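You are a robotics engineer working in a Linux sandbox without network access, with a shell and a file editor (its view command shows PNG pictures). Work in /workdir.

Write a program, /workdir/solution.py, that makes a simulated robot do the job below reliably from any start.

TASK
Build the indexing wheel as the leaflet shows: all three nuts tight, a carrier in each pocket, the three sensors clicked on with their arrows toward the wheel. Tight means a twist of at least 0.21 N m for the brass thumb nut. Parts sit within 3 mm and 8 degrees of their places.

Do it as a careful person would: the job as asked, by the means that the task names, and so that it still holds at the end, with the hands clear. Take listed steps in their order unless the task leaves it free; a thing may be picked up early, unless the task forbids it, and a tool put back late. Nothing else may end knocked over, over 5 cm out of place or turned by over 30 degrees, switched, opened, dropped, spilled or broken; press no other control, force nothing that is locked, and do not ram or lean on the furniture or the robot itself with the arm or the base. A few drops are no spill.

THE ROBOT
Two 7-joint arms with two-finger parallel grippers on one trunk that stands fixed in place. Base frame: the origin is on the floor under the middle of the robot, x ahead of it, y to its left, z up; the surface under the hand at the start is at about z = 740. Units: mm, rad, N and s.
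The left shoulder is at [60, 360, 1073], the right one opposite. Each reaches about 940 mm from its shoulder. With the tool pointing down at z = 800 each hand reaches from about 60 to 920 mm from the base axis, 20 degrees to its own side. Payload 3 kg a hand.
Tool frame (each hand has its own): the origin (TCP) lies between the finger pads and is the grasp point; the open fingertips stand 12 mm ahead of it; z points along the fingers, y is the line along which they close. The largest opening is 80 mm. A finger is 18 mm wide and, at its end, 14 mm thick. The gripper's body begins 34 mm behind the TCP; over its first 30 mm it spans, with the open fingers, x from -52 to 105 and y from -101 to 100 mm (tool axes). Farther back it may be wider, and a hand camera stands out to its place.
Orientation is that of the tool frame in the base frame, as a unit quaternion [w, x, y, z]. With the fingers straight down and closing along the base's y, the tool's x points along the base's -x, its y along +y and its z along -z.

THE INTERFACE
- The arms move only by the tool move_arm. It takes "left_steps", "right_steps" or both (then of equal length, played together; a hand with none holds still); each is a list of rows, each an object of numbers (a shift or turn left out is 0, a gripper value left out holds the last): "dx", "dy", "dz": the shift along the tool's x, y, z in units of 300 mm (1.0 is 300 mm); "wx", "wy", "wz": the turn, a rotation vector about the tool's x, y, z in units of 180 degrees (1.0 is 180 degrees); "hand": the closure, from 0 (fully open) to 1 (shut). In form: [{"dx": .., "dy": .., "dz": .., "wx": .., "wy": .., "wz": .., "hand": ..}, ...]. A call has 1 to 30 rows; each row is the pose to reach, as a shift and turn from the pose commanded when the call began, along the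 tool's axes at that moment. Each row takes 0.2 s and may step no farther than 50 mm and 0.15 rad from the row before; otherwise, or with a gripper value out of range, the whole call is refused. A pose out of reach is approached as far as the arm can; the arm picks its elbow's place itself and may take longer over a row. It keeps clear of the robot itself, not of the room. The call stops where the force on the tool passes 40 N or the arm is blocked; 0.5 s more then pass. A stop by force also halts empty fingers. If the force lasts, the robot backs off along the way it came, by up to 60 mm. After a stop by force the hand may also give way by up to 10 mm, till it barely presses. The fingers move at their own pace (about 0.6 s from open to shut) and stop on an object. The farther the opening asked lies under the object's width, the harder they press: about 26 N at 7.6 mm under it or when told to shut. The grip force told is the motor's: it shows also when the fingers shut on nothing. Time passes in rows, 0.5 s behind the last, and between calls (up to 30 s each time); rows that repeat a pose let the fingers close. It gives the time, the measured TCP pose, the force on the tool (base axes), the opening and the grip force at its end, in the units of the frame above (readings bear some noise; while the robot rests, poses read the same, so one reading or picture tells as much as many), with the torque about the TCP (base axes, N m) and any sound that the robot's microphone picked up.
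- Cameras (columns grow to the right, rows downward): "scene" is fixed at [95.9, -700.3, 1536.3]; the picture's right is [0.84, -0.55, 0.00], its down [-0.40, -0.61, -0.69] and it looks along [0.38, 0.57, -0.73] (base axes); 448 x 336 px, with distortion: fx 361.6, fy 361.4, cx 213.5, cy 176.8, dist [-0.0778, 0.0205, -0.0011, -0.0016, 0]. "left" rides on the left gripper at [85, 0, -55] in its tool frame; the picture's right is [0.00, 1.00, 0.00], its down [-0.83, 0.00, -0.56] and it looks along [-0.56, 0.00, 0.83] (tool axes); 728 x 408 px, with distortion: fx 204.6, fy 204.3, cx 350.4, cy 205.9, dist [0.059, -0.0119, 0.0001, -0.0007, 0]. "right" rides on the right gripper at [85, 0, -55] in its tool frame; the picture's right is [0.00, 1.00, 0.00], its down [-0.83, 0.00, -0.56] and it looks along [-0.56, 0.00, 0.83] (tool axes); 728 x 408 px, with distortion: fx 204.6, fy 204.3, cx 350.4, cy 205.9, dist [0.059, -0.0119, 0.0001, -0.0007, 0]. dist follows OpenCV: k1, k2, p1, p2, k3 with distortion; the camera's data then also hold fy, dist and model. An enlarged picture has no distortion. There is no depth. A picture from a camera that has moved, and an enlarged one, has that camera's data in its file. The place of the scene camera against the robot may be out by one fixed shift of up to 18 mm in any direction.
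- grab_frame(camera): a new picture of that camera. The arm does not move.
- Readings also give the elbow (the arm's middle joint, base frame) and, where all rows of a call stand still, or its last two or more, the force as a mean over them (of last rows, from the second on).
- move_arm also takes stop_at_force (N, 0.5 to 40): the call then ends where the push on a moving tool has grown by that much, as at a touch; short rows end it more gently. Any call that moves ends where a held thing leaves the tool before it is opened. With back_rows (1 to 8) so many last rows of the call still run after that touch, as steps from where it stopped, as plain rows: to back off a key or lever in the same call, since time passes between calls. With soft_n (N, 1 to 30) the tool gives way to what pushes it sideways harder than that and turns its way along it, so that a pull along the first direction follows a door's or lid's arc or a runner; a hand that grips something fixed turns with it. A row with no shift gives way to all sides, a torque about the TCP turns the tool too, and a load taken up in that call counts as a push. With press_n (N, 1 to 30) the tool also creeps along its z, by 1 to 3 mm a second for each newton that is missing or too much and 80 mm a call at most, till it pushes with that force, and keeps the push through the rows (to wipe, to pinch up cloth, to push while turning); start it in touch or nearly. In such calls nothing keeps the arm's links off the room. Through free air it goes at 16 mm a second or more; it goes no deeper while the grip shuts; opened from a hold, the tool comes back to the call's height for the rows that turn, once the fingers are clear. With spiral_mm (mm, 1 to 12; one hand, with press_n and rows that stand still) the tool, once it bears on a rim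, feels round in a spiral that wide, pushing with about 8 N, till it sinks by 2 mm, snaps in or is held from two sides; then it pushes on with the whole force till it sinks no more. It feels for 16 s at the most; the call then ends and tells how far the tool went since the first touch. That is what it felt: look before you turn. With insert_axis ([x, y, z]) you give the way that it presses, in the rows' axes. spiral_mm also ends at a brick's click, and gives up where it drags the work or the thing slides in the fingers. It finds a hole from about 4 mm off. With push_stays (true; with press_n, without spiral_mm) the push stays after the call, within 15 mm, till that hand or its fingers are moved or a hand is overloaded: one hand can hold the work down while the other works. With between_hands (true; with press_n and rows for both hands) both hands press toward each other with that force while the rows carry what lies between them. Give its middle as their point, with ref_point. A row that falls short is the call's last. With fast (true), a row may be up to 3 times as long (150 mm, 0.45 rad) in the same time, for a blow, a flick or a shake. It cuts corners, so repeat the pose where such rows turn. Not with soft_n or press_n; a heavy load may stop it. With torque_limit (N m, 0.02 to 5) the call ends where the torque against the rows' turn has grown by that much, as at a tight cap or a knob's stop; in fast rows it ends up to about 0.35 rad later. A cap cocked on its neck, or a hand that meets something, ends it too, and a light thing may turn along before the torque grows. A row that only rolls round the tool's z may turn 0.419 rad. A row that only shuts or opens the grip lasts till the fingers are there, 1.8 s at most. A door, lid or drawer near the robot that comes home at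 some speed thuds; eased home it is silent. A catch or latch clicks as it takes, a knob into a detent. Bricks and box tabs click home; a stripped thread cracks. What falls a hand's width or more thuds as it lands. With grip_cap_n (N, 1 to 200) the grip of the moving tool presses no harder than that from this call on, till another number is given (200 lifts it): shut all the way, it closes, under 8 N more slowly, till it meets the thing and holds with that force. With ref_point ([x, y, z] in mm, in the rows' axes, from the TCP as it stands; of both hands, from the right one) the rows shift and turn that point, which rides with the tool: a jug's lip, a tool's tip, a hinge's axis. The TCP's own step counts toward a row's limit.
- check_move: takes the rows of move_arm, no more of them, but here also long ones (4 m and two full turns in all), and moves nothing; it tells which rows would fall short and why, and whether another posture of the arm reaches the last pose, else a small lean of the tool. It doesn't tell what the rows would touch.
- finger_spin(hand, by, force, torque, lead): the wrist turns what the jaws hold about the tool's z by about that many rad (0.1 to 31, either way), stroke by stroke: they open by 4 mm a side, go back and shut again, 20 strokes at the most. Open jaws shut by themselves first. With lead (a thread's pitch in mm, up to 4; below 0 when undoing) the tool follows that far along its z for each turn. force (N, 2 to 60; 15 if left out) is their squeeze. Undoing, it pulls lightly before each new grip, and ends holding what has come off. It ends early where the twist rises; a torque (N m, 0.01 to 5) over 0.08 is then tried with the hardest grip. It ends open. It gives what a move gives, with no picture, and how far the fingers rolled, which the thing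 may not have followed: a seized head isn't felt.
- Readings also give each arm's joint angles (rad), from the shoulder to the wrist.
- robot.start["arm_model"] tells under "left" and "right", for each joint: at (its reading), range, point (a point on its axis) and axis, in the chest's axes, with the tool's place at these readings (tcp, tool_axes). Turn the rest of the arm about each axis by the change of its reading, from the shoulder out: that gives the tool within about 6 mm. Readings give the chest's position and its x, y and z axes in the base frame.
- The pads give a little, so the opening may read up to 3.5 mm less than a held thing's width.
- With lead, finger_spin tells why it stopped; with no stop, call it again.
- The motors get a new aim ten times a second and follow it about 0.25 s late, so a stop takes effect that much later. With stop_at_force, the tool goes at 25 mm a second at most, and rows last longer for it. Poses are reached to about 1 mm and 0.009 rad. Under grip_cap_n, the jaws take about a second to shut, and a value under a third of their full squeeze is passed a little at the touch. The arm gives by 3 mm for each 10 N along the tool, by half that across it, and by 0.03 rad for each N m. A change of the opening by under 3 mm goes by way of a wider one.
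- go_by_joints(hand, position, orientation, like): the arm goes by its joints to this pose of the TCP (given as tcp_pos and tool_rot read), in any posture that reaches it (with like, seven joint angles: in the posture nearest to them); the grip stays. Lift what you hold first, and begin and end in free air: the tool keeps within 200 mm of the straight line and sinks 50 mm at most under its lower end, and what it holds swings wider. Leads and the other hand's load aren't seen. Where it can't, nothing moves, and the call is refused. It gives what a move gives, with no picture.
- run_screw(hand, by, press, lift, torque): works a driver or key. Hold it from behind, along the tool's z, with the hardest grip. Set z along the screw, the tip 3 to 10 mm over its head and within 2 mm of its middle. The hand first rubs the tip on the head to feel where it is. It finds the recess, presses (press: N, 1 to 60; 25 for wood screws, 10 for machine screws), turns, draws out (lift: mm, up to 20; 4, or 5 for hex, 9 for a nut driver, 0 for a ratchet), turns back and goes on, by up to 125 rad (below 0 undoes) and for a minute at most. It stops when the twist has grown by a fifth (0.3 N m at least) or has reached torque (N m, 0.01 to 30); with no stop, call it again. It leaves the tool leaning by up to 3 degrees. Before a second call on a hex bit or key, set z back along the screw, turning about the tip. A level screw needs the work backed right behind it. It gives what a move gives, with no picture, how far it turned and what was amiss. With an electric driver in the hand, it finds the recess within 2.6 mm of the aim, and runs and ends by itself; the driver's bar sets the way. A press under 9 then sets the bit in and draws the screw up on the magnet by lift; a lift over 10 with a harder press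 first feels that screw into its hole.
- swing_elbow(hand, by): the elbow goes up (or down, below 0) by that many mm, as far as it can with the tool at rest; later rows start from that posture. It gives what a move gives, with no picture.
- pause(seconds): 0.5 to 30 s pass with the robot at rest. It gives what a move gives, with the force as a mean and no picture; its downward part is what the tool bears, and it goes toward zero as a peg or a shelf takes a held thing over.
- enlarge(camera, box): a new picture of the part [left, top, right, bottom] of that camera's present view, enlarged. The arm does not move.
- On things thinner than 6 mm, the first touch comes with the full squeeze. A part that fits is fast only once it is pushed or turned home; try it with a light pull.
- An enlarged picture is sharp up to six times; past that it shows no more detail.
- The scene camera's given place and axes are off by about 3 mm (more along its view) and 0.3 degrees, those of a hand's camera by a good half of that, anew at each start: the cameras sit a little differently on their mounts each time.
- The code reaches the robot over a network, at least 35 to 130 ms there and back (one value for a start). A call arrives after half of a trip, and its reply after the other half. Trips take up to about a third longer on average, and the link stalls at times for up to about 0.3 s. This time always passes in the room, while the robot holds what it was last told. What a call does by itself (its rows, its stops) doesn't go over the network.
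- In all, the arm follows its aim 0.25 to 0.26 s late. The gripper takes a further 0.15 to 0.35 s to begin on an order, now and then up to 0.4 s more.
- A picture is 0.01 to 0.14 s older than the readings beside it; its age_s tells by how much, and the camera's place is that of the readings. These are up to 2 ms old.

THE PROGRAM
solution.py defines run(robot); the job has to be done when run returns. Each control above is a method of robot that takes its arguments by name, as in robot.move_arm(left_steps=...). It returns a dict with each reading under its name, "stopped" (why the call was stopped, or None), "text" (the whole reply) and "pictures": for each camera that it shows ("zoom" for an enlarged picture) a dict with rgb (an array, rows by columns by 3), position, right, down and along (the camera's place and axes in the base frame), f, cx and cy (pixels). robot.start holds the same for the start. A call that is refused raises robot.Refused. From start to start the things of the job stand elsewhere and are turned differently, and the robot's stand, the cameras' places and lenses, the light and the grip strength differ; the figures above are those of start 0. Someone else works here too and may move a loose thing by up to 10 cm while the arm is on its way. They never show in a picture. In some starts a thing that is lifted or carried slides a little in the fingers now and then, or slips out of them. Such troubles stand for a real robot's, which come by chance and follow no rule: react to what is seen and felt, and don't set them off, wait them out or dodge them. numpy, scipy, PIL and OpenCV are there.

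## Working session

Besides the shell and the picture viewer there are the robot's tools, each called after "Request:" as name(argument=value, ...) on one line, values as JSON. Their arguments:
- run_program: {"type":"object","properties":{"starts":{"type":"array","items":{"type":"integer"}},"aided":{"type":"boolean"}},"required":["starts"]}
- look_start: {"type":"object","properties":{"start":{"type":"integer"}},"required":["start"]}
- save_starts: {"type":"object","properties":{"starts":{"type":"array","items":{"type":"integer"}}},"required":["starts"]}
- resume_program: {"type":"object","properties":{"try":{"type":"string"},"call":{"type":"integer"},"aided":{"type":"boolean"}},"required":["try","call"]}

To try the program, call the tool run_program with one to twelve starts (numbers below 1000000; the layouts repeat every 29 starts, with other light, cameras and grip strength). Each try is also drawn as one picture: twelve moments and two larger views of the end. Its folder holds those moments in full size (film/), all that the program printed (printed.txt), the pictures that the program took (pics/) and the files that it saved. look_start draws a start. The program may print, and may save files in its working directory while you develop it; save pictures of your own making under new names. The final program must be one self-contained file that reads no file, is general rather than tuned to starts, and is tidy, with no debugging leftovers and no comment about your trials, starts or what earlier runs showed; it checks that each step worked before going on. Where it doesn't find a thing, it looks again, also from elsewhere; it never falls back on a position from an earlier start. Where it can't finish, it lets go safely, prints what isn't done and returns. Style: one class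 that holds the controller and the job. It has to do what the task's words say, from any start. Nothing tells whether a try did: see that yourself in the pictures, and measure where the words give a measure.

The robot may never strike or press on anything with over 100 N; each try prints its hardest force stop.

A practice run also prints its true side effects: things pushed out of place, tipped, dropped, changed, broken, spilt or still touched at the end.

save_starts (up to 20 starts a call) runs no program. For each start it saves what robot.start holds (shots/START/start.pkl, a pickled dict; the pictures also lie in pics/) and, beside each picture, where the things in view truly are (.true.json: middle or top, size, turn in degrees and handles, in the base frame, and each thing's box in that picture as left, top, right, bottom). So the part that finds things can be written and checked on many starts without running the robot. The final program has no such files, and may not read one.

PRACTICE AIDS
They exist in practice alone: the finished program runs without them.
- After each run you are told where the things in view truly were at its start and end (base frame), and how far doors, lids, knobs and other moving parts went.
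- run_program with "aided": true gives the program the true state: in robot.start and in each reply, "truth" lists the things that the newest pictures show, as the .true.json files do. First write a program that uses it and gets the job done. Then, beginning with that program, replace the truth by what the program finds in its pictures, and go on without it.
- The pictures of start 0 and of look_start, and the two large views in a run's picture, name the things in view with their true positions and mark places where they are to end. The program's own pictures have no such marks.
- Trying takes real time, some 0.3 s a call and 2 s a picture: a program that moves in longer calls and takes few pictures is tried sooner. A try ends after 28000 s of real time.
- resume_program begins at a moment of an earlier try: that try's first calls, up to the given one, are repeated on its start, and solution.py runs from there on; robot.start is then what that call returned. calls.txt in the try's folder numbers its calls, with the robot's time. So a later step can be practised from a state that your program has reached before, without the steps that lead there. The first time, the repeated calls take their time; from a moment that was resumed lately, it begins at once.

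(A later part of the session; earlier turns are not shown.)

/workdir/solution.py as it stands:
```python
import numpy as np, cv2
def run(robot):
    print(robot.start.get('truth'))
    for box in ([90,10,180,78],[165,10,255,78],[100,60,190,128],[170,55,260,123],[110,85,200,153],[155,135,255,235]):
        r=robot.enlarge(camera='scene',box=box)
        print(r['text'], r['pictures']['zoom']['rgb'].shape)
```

```bash
cd /workdir && ls -R runs/004_start1; cat runs/004_start1/calls.txt; cat > dev/tile.py <<'E'
import sys,cv2,numpy as np
out=sys.argv[1]; cols=int(sys.argv[2]); sc=float(sys.argv[3]); fs=sys.argv[4:]
rot=False
if fs[0]=='rot': rot=True; fs=fs[1:]
ims=[cv2.imread(f) for f in fs]
if rot: ims=[i[::-1,::-1].copy() for i in ims]
ims=[cv2.resize(i,None,fx=sc,fy=sc,interpolation=cv2.INTER_CUBIC if sc>1 else cv2.INTER_AREA) for i in ims]
for i,f in zip(ims,fs): cv2.putText(i,f.split('/')[-1][:-4],(3,12),0,0.45,(0,255,255),1)
h=max(i.shape[0] for i in ims); w=max(i.shape[1] for i in ims)
rows=(len(ims)+cols-1)//cols
M=np.zeros((rows*h,cols*w,3),np.uint8)
for k,i in enumerate(ims): M[k//cols*h:k//cols*h+i.shape[0],k%cols*w:k%cols*w+i.shape[1]]=i
cv2.imwrite(out,M)
E
python3 dev/tile.py v/a.png 3 1.3 runs/004_start1/pics/*zoom*.png
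```

```text
runs/004_start1:
calls.txt
film
film.png
pics
printed.txt
solution.py

runs/004_start1/film:
00_0s.png
01_0s.png
02_0s.png
03_0s.png
04_0s.png
05_0s.png
06_1s.png
07_1s.png
08_1s.png
09_1s.png
10_1s.png
11_1s.png

runs/004_start1/pics:
000_left.json
000_left.png
000_right.json
000_right.png
000_scene.json
000_scene.png
001_zoom.json
001_zoom.png
002_zoom.json
002_zoom.png
003_zoom.json
003_zoom.png
004_zoom.json
004_zoom.png
005_zoom.json
005_zoom.png
006_zoom.json
006_zoom.png
1 0.1 s enlarge
2 0.2 s enlarge
3 0.3 s enlarge
4 0.4 s enlarge
5 0.5 s enlarge
6 0.5 s enlarge
```

View /workdir/v/a.png

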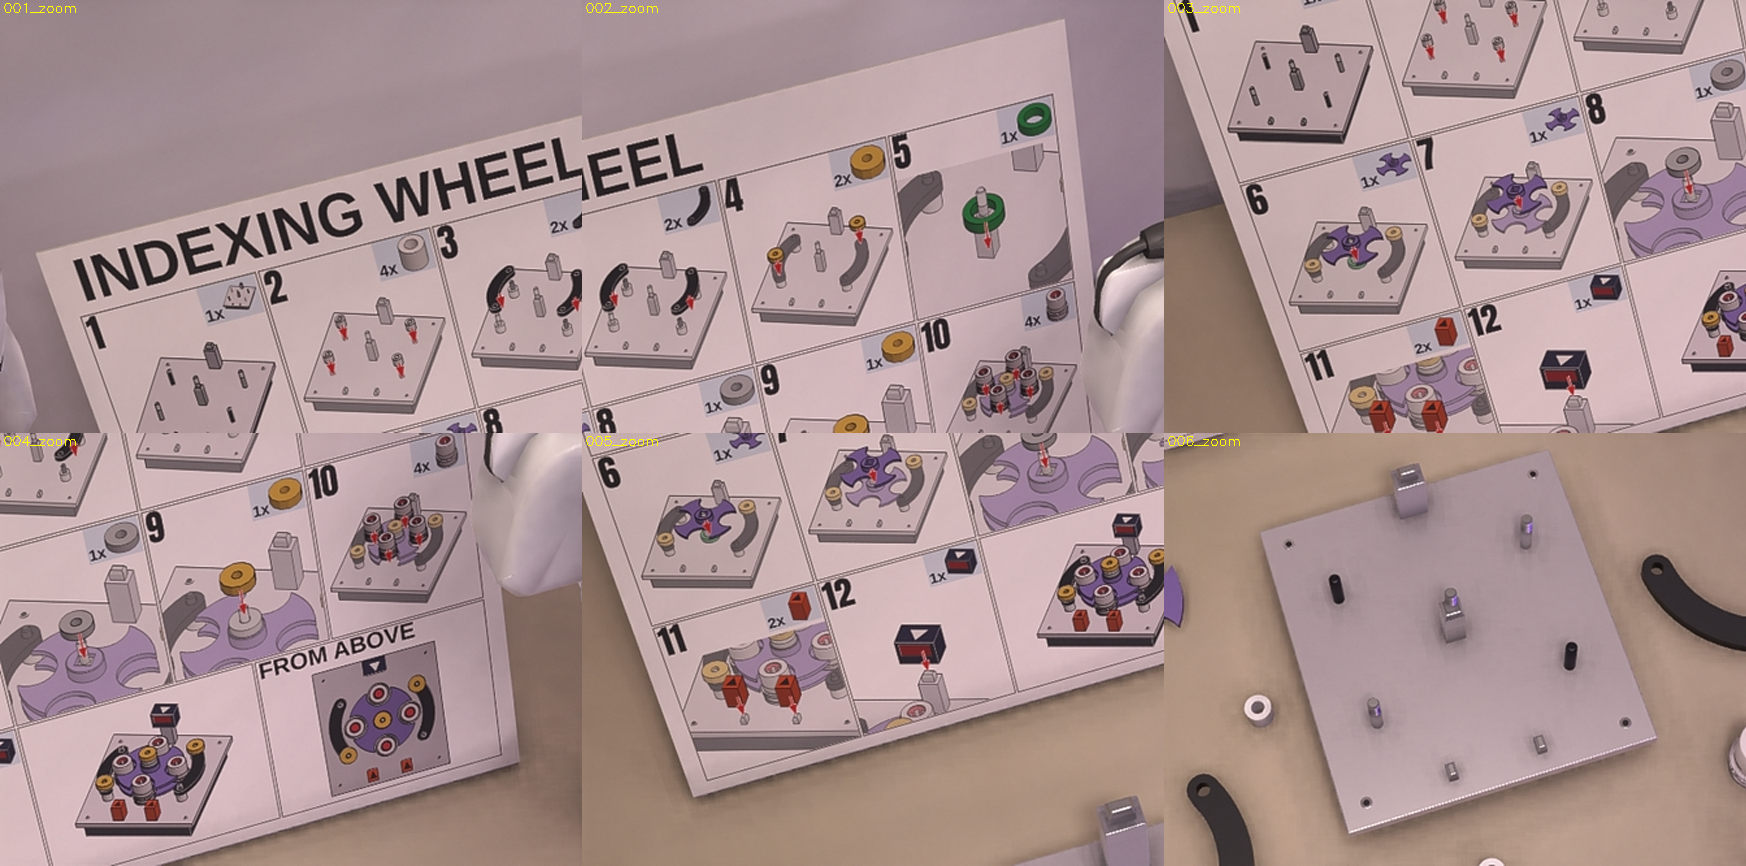

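```bash
cd /workdir && cat > dev/base0.py <<'E'
import numpy as np, cv2, pickle, time
from scipy.spatial.transform import Rotation as Rot
DOWN=np.diag([-1.,1.,-1.])
def rz(a): return Rot.from_rotvec([0,0,a]).as_matrix()
def project(pic,P):
    d=np.asarray(P,float)-pic['position']
    z=d@pic['along']; x=d@pic['right']/z; y=d@pic['down']/z
    k=pic.get('dist')
    if k is not None:
        r=x*x+y*y; g=1+k[0]*r+k[1]*r*r+k[4]*r**3
        x,y=x*g+2*k[2]*x*y+k[3]*(r+2*x*x), y*g+k[2]*(r+2*y*y)+2*k[3]*x*y
    return np.stack([pic['f']*x+pic['cx'],pic.get('fy',pic['f'])*y+pic['cy']],-1)
class B:
    def __init__(s,robot):
        s.r=robot; s.st=dict(robot.start); s.log=[]
    def take(s,r):
        s.st.update({k:v for k,v in r.items() if k!='pictures'}); return r
    def pose(s,h):
        q=s.st[h+'_tool_rot']
        return np.array(s.st[h+'_tcp_pos'],float),Rot.from_quat([q[1],q[2],q[3],q[0]]).as_matrix()
    def rows(s,h,p,R,grip=None,step=45,n=1):
        p0,R0=s.pose(h)
        d=R0.T@(np.asarray(p,float)-p0); w=Rot.from_matrix(R0.T@R).as_rotvec()
        n=max(n,int(np.ceil(max(np.linalg.norm(d)/step,np.linalg.norm(w)/0.14))))
        out=[]
        for i in range(1,n+1):
            a=d*i/n/300; b=w*i/n/np.pi
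            row=dict(zip(('dx','dy','dz','wx','wy','wz'),map(float,[*a,*b])))
            if grip is not None: row['hand']=float(1-grip/80)
            out.append(row)
        return out
    def go(s,h,p,yaw=None,grip=None,step=45,R=None,n=1,hold=0,**kw):
        if R is None: R=s.pose(h)[1] if yaw is None else rz(yaw)@DOWN
        rows=s.rows(h,p,R,grip,step,n); rows+=[rows[-1]]*hold
        return s.take(s.r.move_arm(**{h+'_steps':rows},**kw))
    def cam(s,h):
        p,R=s.pose(h)
        return dict(position=p+R@[85,0,-55],right=R@[0,1,0],down=R@[-.8264,0,-.5631],along=R@[-.5631,0,.8264],f=204.6,fy=204.3,cx=350.4,cy=205.9,dist=[.059,-.0119,.0001,-.0007,0])
    def zoom(s,h,P,half,tag=''):
        c=s.cam(h); u,v=project(c,P); z=(np.asarray(P)-c['position'])@c['along']
        hh=min(203,max(34,half*204/z)); hw=hh*728/408
        u=np.clip(u,hw,728-hw); v=np.clip(v,hh,408-hh)
        r=s.r.enlarge(camera=h,box=[int(u-hw),int(v-hh),int(u+hw),int(v+hh)])
        return s.keep(h,r,'zoom',tag)
    def keep(s,h,r,key,tag=''):
        pic=r['pictures'][key]
        s.log.append(dict(tag=tag,hand=h,pic=pic,pose=s.pose(h) if h!='scene' else None,truth=r.get('truth'),st={k:v for k,v in s.st.items() if k not in('pictures','truth')}))
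        return pic
    def grab(s,h,tag=''):
        return s.keep(h,s.r.grab_frame(camera=h),h,tag)
    def szoom(s,P,half,tag='scene'):
        if not hasattr(s,'scene'): s.scene=s.r.grab_frame(camera='scene')['pictures']['scene']
        c=s.scene; u,v=project(c,P); z=(np.asarray(P)-c['position'])@c['along']
        hh=max(28,half*c['f']/z); hw=hh*4/3
        u=np.clip(u,hw,448-hw); v=np.clip(v,hh,336-hh)
        return s.keep('scene',s.r.enlarge(camera='scene',box=[int(u-hw),int(v-hh),int(u+hw),int(v+hh)]),'zoom',tag)
    def save(s): pickle.dump(s.log,open('log.pkl','wb'))
E
cat dev/base0.py > solution.py; cat >> solution.py <<'E'
def run(robot):
    b=B(robot)
    t=time.time()
    r=b.go('right',[540,-20,1000],0.1)
    print(r['text'],list(r),list(r['pictures']),time.time()-t)
    b.grab('right')
    for P in ([650,-90,790],[650,20,790],[650,120,790],[690,-90,870],[690,20,870],[690,120,870],[720,-90,930],[720,60,930]): b.zoom('right',P,45)
    r=b.go('right',[470,20,900],0.0)
    print(r['text'])
    b.grab('right')
    p=b.zoom('right',[450,20,770],100)
    print({k:v for k,v in p.items() if k!='rgb'},p['rgb'].shape)
    print(b.log[-1]['truth'])
    b.save()
    print(time.time()-t)
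E
```

```text
(no output)
```

Request:
run_program(starts=[1], aided=true)

```text
start 1: the program ran to its end; ended at 5 s after 13 calls; force stops 0; side effects: none; picture: runs/005_start1/film.png
truly, at the start (base frame, mm): white spacer middle [384.0, -255.0, 748.0], turned -2.0 degrees; white spacer middle [294.0, 43.0, 748.0], turned -69.0 degrees; white spacer middle [284.0, -323.0, 748.0], turned 62.0 degrees; white spacer middle [450.0, 159.0, 748.0], turned -112.0 degrees; curved guide rail middle [426.0, -159.0, 745.0], turned 130.0 degrees; curved guide rail middle [360.0, 206.0, 745.0], turned -96.0 degrees; green thrust ring middle [275.0, 347.0, 745.0], turned 69.0 degrees; purple star wheel middle [560.0, 246.0, 748.0], turned 127.0 degrees; purple star wheel middle [624.0, 418.0, 748.0], turned -164.0 degrees; steel clamp collar middle [292.0, 110.0, 744.0], turned -56.0 degrees; white test carrier middle [313.0, -150.0, 763.0], turned -179.0 degrees; white test carrier middle [367.0, -372.0, 763.0], turned 164.0 degrees; white test carrier middle [495.0, -377.0, 763.0], turned 102.0 degrees; white test carrier middle [631.0, -250.0, 763.0], turned -94.0 degrees; brass thumb nut middle [366.0, -309.0, 748.0], turned 116.0 degrees; brass thumb nut middle [344.0, 320.0, 748.0], turned 90.0 degrees
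truly, at the end (base frame, mm): white spacer middle [384.0, -255.0, 748.0], turned -2.0 degrees; white spacer middle [294.0, 43.0, 748.0], turned -69.0 degrees; white spacer middle [284.0, -323.0, 748.0], turned 62.0 degrees; white spacer middle [450.0, 159.0, 748.0], turned -112.0 degrees; curved guide rail middle [426.0, -159.0, 745.0], turned 130.0 degrees; curved guide rail middle [360.0, 206.0, 745.0], turned -96.0 degrees; green thrust ring middle [275.0, 347.0, 745.0], turned 69.0 degrees; purple star wheel middle [560.0, 246.0, 748.0], turned 127.0 degrees; purple star wheel middle [624.0, 418.0, 748.0], turned -164.0 degrees; steel clamp collar middle [292.0, 110.0, 744.0], turned -56.0 degrees; white test carrier middle [313.0, -150.0, 763.0], turned -179.0 degrees; white test carrier middle [367.0, -372.0, 763.0], turned 164.0 degrees; white test carrier middle [495.0, -377.0, 763.0], turned 102.0 degrees; white test carrier middle [631.0, -250.0, 763.0], turned -94.0 degrees; brass thumb nut middle [366.0, -309.0, 748.0], turned 116.0 degrees; brass thumb nut middle [344.0, 320.0, 748.0], turned 90.0 degrees
268, 0.0017, 0.5626]), 'along': array([ 0.5626, -0.0022, -0.8268]), 'f': 395.9, 'cx': 364.9, 'cy': 306.1, 'age_s': 0.025} (409, 728, 3)
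[{'name': 'white spacer', 'centre': [384.0, -255.0, 748.0], 'size': [18.0, 18.0, 16.0], 'yaw': -2.0, 'tilt': 0, 'foot_top_z': [740.0, 756.0]}, {'name': 'white spacer', 'centre': [294.0, 43.0, 748.0], 'size': [18.0, 18.0, 16.0], 'yaw': -69.0, 'tilt': 0, 'foot_top_z': [740.0, 756.0]}, {'name': 'white spacer', 'centre': [284.0, -323.0, 748.0], 'size': [18.0, 18.0, 16.0], 'yaw': 62.0, 'tilt': 0, 'foot_top_z': [740.0, 756.0]}, {'name': 'white spacer', 'centre': [450.0, 159.0, 748.0], 'size': [18.0, 18.0, 16.0], 'yaw': -112.0, 'tilt': 0, 'foot_top_z': [740.0, 756.0]}, {'name': 'curved guide rail', 'centre': [426.0, -159.0, 745.0], 'size': [37.0, 115.0, 10.0], 'yaw': 130.0, 'tilt': 0, 'foot_top_z': [740.0, 750.0]}, {'name': 'curved guide rail', 'centre': [360.0, 206.0, 745.0], 'size': [37.0, 115.0, 10.0], 'yaw': -96.0, 'tilt': 0, 'foot_top_z': [740.0, 750.0]}, {'name': 'green thrust ring', 'centre': [275.0, 347.0, 745.0], 'size': [34.0, 34.0, 10.0], 'yaw': 69.0, 'tilt': 0, 'foot_top_z': [740.0, 750.0]}, {'name': 'purple star wheel', 'centre': [560.0, 246.0, 748.0], 'size': [108.0, 108.0, 17.0], 'yaw': 127.0, 'tilt': 0, 'foot_top_z': [740.0, 757.0]}, {'name': 'purple star wheel', 'centre': [624.0, 418.0, 748.0], 'size': [108.0, 108.0, 17.0], 'yaw': -164.0, 'tilt': 0, 'foot_top_z': [740.0, 757.0]}, {'name': 'steel clamp collar', 'centre': [292.0, 110.0, 744.0], 'size': [28.0, 28.0, 8.0], 'yaw': -56.0, 'tilt': 0, 'foot_top_z': [740.0, 748.0]}, {'name': 'white test carrier', 'centre': [313.0, -150.0, 763.0], 'size': [38.0, 38.0, 46.0], 'yaw': -179.0, 'tilt': 0, 'foot_top_z': [740.0, 786.0]}, {'name': 'white test carrier', 'centre': [367.0, -372.0, 763.0], 'size': [38.0, 38.0, 46.0], 'yaw': 164.0, 'tilt': 0, 'foot_top_z': [740.0, 786.0]}, {'name': 'white test carrier', 'centre': [495.0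, -377.0, 763.0], 'size': [38.0, 38.0, 46.0], 'yaw': 102.0, 'tilt': 0, 'foot_top_z': [740.0, 786.0]}, {'name': 'white test carrier', 'centre': [631.0, -250.0, 763.0], 'size': [38.0, 38.0, 46.0], 'yaw': -94.0, 'tilt': 0, 'foot_top_z': [740.0, 786.0]}, {'name': 'brass thumb nut', 'centre': [366.0, -309.0, 748.0], 'size': [30.0, 30.0, 16.0], 'yaw': 116.0, 'tilt': 0, 'foot_top_z': [740.0, 756.0]}, {'name': 'brass thumb nut', 'centre': [344.0, 320.0, 748.0], 'size': [30.0, 30.0, 16.0], 'yaw': 90.0, 'tilt': 0, 'foot_top_z': [740.0, 756.0]}]
15.966689825057983
```

```bash
cd /workdir && head -c 3500 runs/005_start1/printed.txt; ls runs/005_start1 runs/005_start1/pics | grep -v json; python3 dev/tile.py v/a.png 2 1.2 rot $(ls runs/005_start1/pics/*zoom*.png | head -6)
```

```text
t: 2.4
left_tcp_pos: [617.6, 307.3, 1110.1]
left_tool_rot: [0.0, 0.0, 1.0, 0.0]
left_contact_force: [0.2, -0.4, 0.2]
left_wrist_torque: [0.01, 0.02, 0.01]
left_width: 80.1
left_finger_force: 0.0
left_joint angles: [0.099, 0.01, -0.005, 1.953, 0.0, 1.178, 0.094]
left_elbow: [145.9, 353.5, 1390.5]
right_tcp_pos: [540.4, -20.6, 999.5]
right_tool_rot: [0.0, -0.051, 0.999, 0.001]
right_contact_force: [0.6, -0.5, -0.6]
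right_wrist_torque: [-0.01, 0.0, 0.0]
right_width: 80.0
right_finger_force: 0.1
right_joint angles: [0.375, 0.199, 0.251, 2.011, -0.059, 0.937, 0.555]
right_elbow: [183.3, -289.1, 1366.5]
right joints allow a turn about the tool's z of: [1.571, -4.712]
chest position: [-0.1, -0.0, 1073.0]
chest axes: [[1.0, 0.0, 0.0], [0.0, 1.0, 0.0], [0.0, 0.0, 1.0]] ['stopped', 'text', 't', 'left_tcp_pos', 'left_tool_rot', 'left_contact_force', 'left_wrist_torque', 'left_width', 'left_finger_force', 'left_joint angles', 'left_elbow', 'right_tcp_pos', 'right_tool_rot', 'right_contact_force', 'right_wrist_torque', 'right_width', 'right_finger_force', 'right_joint angles', 'right_elbow', "right joints allow a turn about the tool's z of", 'chest position', 'chest axes', 'truth', 'pictures'] [] 2.2260379791259766
t: 5.2
left_tcp_pos: [617.6, 307.3, 1110.2]
left_tool_rot: [0.0, 0.0, 1.0, 0.0]
left_contact_force: [-0.4, -0.1, -0.3]
left_wrist_torque: [0.01, -0.01, -0.01]
left_width: 80.1
left_finger_force: 0.1
left_joint angles: [0.099, 0.01, -0.005, 1.953, 0.0, 1.178, 0.094]
left_elbow: [145.9, 353.5, 1390.5]
right_tcp_pos: [469.8, 20.7, 899.6]
right_tool_rot: [0.001, 0.0, 1.0, -0.001]
right_contact_force: [-0.8, 0.2, 0.3]
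right_wrist_torque: [0.02, 0.01, 0.03]
right_width: 80.0
right_finger_force: 0.0
right_joint angles: [0.482, 0.29, 0.269, 2.183, -0.124, 0.684, 0.834]
right_elbow: [197.3, -263.3, 1356.0]
right joints allow a turn about the tool's z of: [1.396, -5.061]
chest position: [-0.1, -0.0, 1073.0]
chest axes: [[1.0, 0.0, 0.0], [0.0, 1.0, 0.0], [0.0, 0.0, 1.0]]
{'position': array([386.2,  21.1, 954.8]), 'right': array([-1.0e-04,  1.0e+00, -2.8e-03]), 'down': array([0.8268, 0.0017, 0.5626]), 'along': array([ 0.5626, -0.0022, -0.8268]), 'f': 395.9, 'cx': 364.9, 'cy': 306.1, 'age_s': 0.025} (409, 728, 3)
[{'name': 'white spacer', 'centre': [384.0, -255.0, 748.0], 'size': [18.0, 18.0, 16.0], 'yaw': -2.0, 'tilt': 0, 'foot_top_z': [740.0, 756.0]}, {'name': 'white spacer', 'centre': [294.0, 43.0, 748.0], 'size': [18.0, 18.0, 16.0], 'yaw': -69.0, 'tilt': 0, 'foot_top_z': [740.0, 756.0]}, {'name': 'white spacer', 'centre': [284.0, -323.0, 748.0], 'size': [18.0, 18.0, 16.0], 'yaw': 62.0, 'tilt': 0, 'foot_top_z': [740.0, 756.0]}, {'name': 'white spacer', 'centre': [450.0, 159.0, 748.0], 'size': [18.0, 18.0, 16.0], 'yaw': -112.0, 'tilt': 0, 'foot_top_z': [740.0, 756.0]}, {'name': 'curved guide rail', 'centre': [426.0, -159.0, 745.0], 'size': [37.0, 115.0, 10.0], 'yaw': 130.0, 'tilt': 0, 'foot_top_z': [740.0, 750.0]}, {'name': 'curved guide rail', 'centre': [360.0, 206.0, 745.0], 'size': [37.0, 115.0, 10.0], 'yaw': -96.0, 'tilt': 0, 'foot_top_z': [740.0, 750.0]}, {'name': 'green thrust ring', 'centre': [275.0, 347.0, 745.0], 'size': [34.0, 34.0, 10.0], 'yaw': 69.0, 'tilt': 0, 'foot_top_z': [740.0, 750.0]}, {'name': 'purple star wheel', 'centre': [560.0, 246.0, 748.0], 'size': [108.0, 108.0, 17.0], 'yaw': 127.0, 'tilt': 0, 'foot_top_z': [740.0, 757.0]}, {'name': 'purple star wheel', 'centre': [624.0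, 418.0, 748.0], 'size': [108.0, 108.0, 17.0], 'yaw': -runs/005_start1:
calls.txt
film
film.png
log.pkl
pics
printed.txt
solution.py

runs/005_start1/pics:
000_left.png
000_right.png
000_scene.png
002_right.png
003_zoom.png
004_zoom.png
005_zoom.png
006_zoom.png
007_zoom.png
008_zoom.png
009_zoom.png
010_zoom.png
013_right.png
014_zoom.png
```

View /workdir/v/a.png

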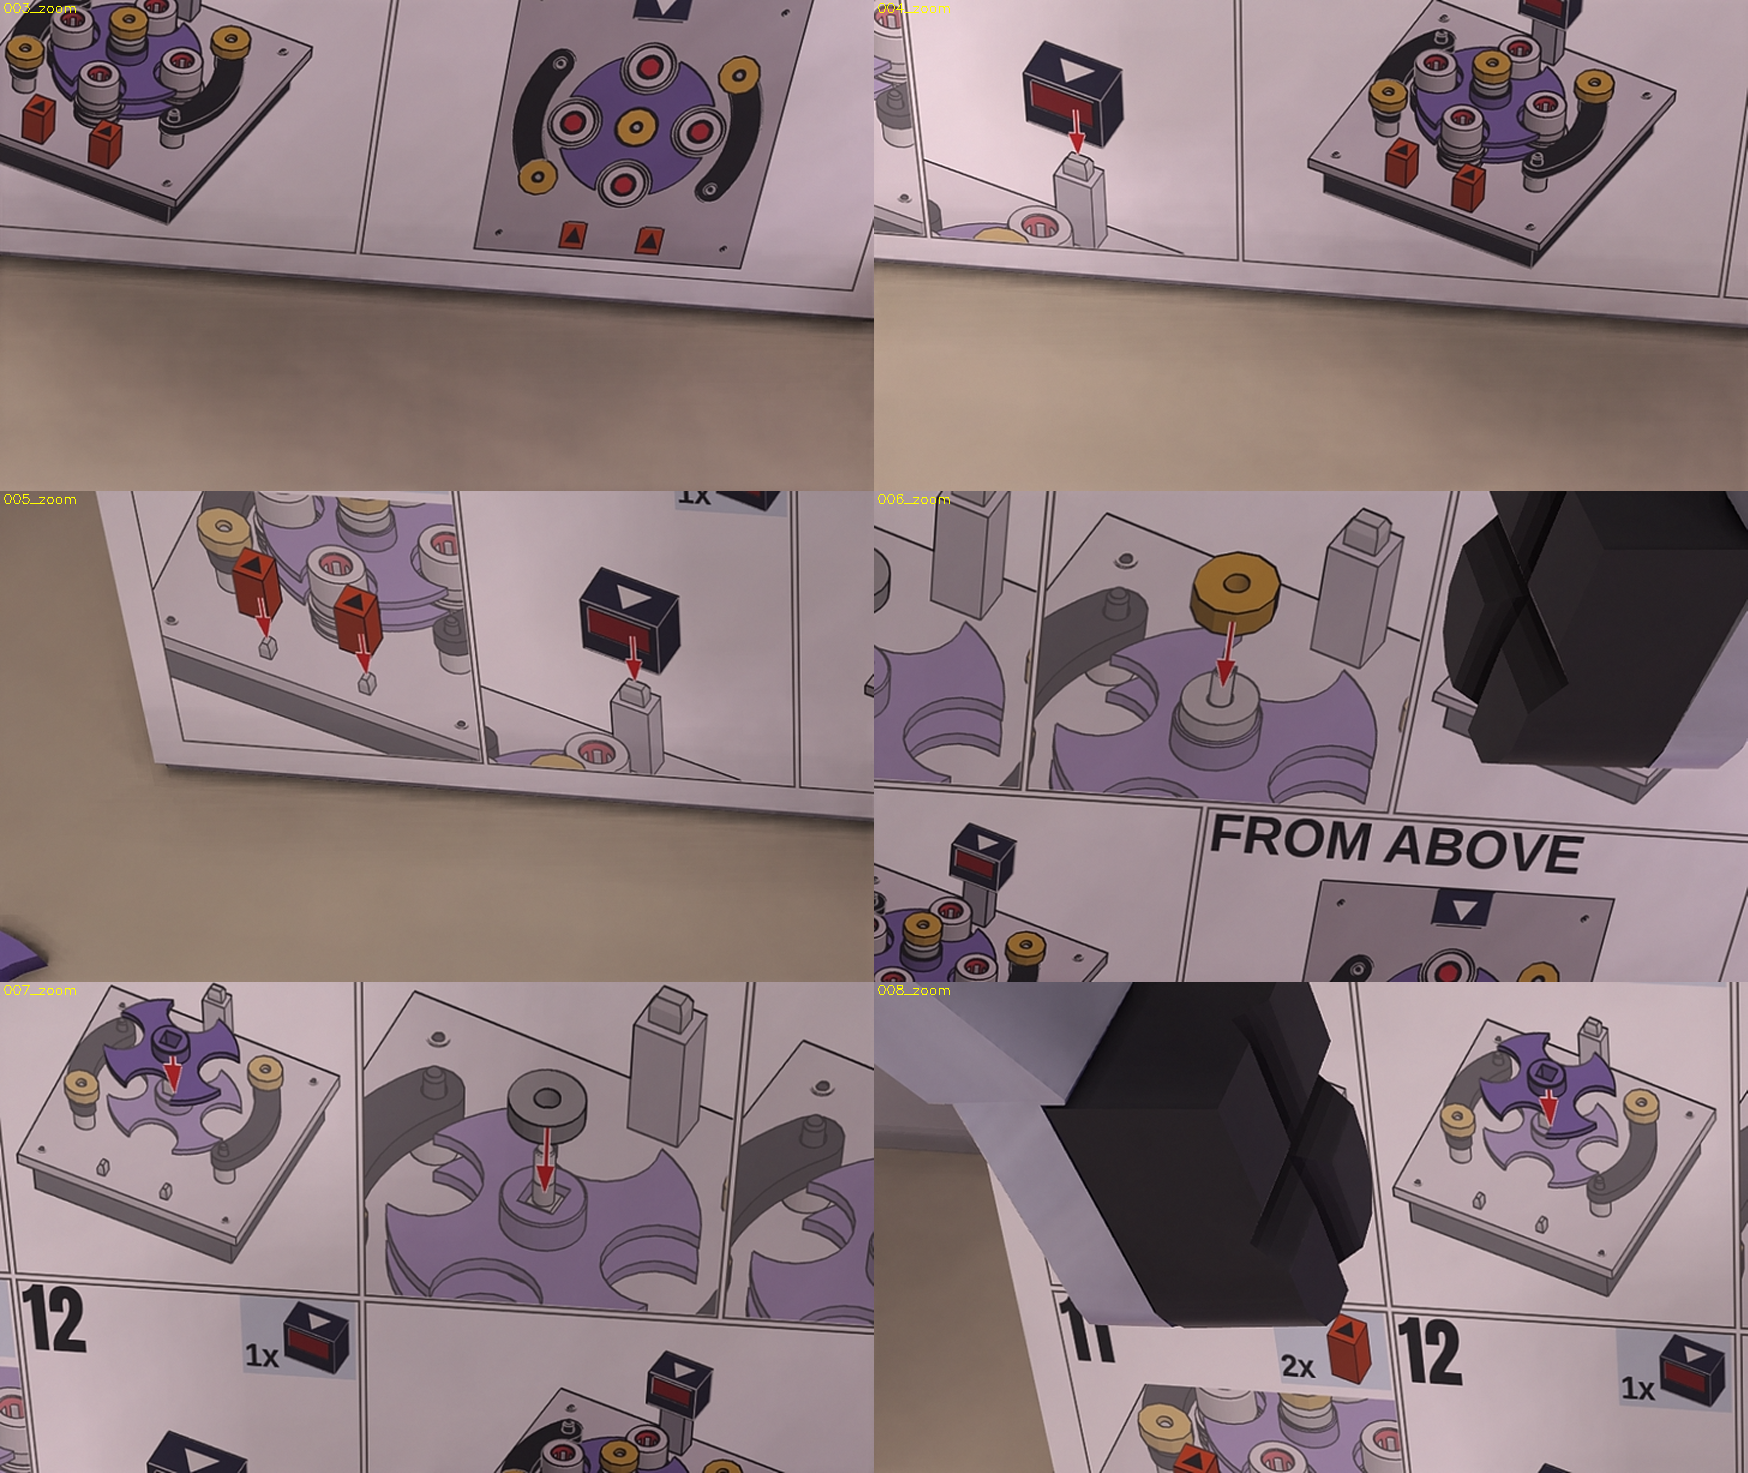

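```bash
cd /workdir && cat dev/base0.py > solution.py; cat >> solution.py <<'E'
def run(robot):
    b=B(robot)
    C=np.array([452,22,775.])
    def view(h,P,yaw,dz,half,tag,back=0):
        P=np.array(P,float)
        b.go(h,P+[0,0,dz]+rz(yaw)@[back,0,0],yaw,hold=1)
        b.zoom(h,P,half,tag)
    for yaw in (0,-1.2,0.8,1.6,2.4,3.1):
        view('right',C,yaw,125,105,'plate',30)
        if yaw in (0,1.6): b.grab('right','wide'); b.szoom(b.pose('right')[0],200)
    b.go('right',[450,-100,950],1.5)
    for tag,P,half in (('spacer',[384,-255,750],20),('rail',[426,-159,750],55),('carrier',[495,-377,770],35),('nut',[366,-309,750],25)):
        for yaw in (0,1.6):
            view('right',P,yaw,85,half,tag,20)
    for P in ([290,-180,900],[550,-280,900]):
        b.go('right',P,0); b.grab('right','wide')
    for tag,P,half in (('wheel',[560,246,750],60),('ring',[275,347,745],25),('collar',[292,110,745],25)):
        for yaw in (0,-1.6):
            view('left',P,yaw,95,half,tag,20)
    b.save()
    for l in b.log: print(l['tag'],len(l['truth']),{t['name'] for t in l['truth']}-{t['name'] for t in robot.start['truth']})
E
```

```text
(no output)
```

Request:
run_program(starts=[1], aided=true)

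```text
start 1: the program ran to its end; ended at 66 s after 50 calls; force stops 0; side effects: none; picture: runs/006_start1/film.png
truly, at the start (base frame, mm): white spacer middle [384.0, -255.0, 748.0], turned -2.0 degrees; white spacer middle [294.0, 43.0, 748.0], turned -69.0 degrees; white spacer middle [284.0, -323.0, 748.0], turned 62.0 degrees; white spacer middle [450.0, 159.0, 748.0], turned -112.0 degrees; curved guide rail middle [426.0, -159.0, 745.0], turned 130.0 degrees; curved guide rail middle [360.0, 206.0, 745.0], turned -96.0 degrees; green thrust ring middle [275.0, 347.0, 745.0], turned 69.0 degrees; purple star wheel middle [560.0, 246.0, 748.0], turned 127.0 degrees; purple star wheel middle [624.0, 418.0, 748.0], turned -164.0 degrees; steel clamp collar middle [292.0, 110.0, 744.0], turned -56.0 degrees; white test carrier middle [313.0, -150.0, 763.0], turned -179.0 degrees; white test carrier middle [367.0, -372.0, 763.0], turned 164.0 degrees; white test carrier middle [495.0, -377.0, 763.0], turned 102.0 degrees; white test carrier middle [631.0, -250.0, 763.0], turned -94.0 degrees; brass thumb nut middle [366.0, -309.0, 748.0], turned 116.0 degrees; brass thumb nut middle [344.0, 320.0, 748.0], turned 90.0 degrees
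truly, at the end (base frame, mm): white spacer middle [384.0, -255.0, 748.0], turned -2.0 degrees; white spacer middle [284.0, -323.0, 748.0], turned 62.0 degrees; white spacer middle [450.0, 159.0, 748.0], turned -112.0 degrees; curved guide rail middle [426.0, -159.0, 745.0], turned 130.0 degrees; curved guide rail middle [360.0, 206.0, 745.0], turned -96.0 degrees; green thrust ring middle [275.0, 347.0, 745.0], turned 69.0 degrees; purple star wheel middle [560.0, 246.0, 748.0], turned 127.0 degrees; purple star wheel middle [624.0, 418.0, 748.0], turned -164.0 degrees; steel clamp collar middle [292.0, 110.0, 744.0], turned -56.0 degrees; white test carrier middle [313.0, -150.0, 763.0], turned -179.0 degrees; white test carrier middle [367.0, -372.0, 763.0], turned 164.0 degrees; white test carrier middle [495.0, -377.0, 763.0], turned 102.0 degrees; white test carrier middle [631.0, -250.0, 763.0], turned -94.0 degrees; brass thumb nut middle [366.0, -309.0, 748.0], turned 116.0 degrees; brass thumb nut middle [344.0, 320.0, 748.0], turned 90.0 degrees; brass thumb nut middle [424.0, 329.0, 748.0], turned 98.0 degrees
plate 16 set()
wide 16 set()
scene 16 set()
plate 16 set()
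plate 16 set()
plate 16 set()
wide 16 set()
scene 16 set()
plate 16 set()
plate 16 set()
spacer 16 set()
spacer 16 set()
rail 16 set()
rail 16 set()
carrier 16 set()
carrier 16 set()
nut 16 set()
nut 16 set()
wide 16 set()
wide 16 set()
wheel 16 set()
wheel 16 set()
ring 16 set()
ring 16 set()
collar 16 set()
collar 16 set()
```

```bash
cd /workdir && cat > dev/show.py <<'E'
import sys,cv2,numpy as np,pickle
# show.py run cols scale idx...
L=pickle.load(open(f'runs/{sys.argv[1]}/log.pkl','rb'))
cols=int(sys.argv[2]); sc=float(sys.argv[3])
ims=[]
for k in map(int,sys.argv[4:]):
    i=L[k]['pic']['rgb'][:,:,::-1]
    i=cv2.resize(i,None,fx=sc,fy=sc,interpolation=cv2.INTER_CUBIC if sc>1 else cv2.INTER_AREA)
    cv2.putText(i,f"{k} {L[k]['tag']}",(3,12),0,0.45,(0,255,255),1); ims.append(i)
h=max(i.shape[0] for i in ims); w=max(i.shape[1] for i in ims)
rows=(len(ims)+cols-1)//cols
M=np.zeros((rows*h,cols*w,3),np.uint8)
for k,i in enumerate(ims): M[k//cols*h:k//cols*h+i.shape[0],k%cols*w:k%cols*w+i.shape[1]]=i
cv2.imwrite('v/a.png',M)
E
python3 dev/show.py 006_start1 2 1 0 3 5 9 2 7; cp v/a.png v/b.png; python3 dev/show.py 006_start1 2 1 10 12 14 16 20 22 24 18
```

```text
(no output)
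```

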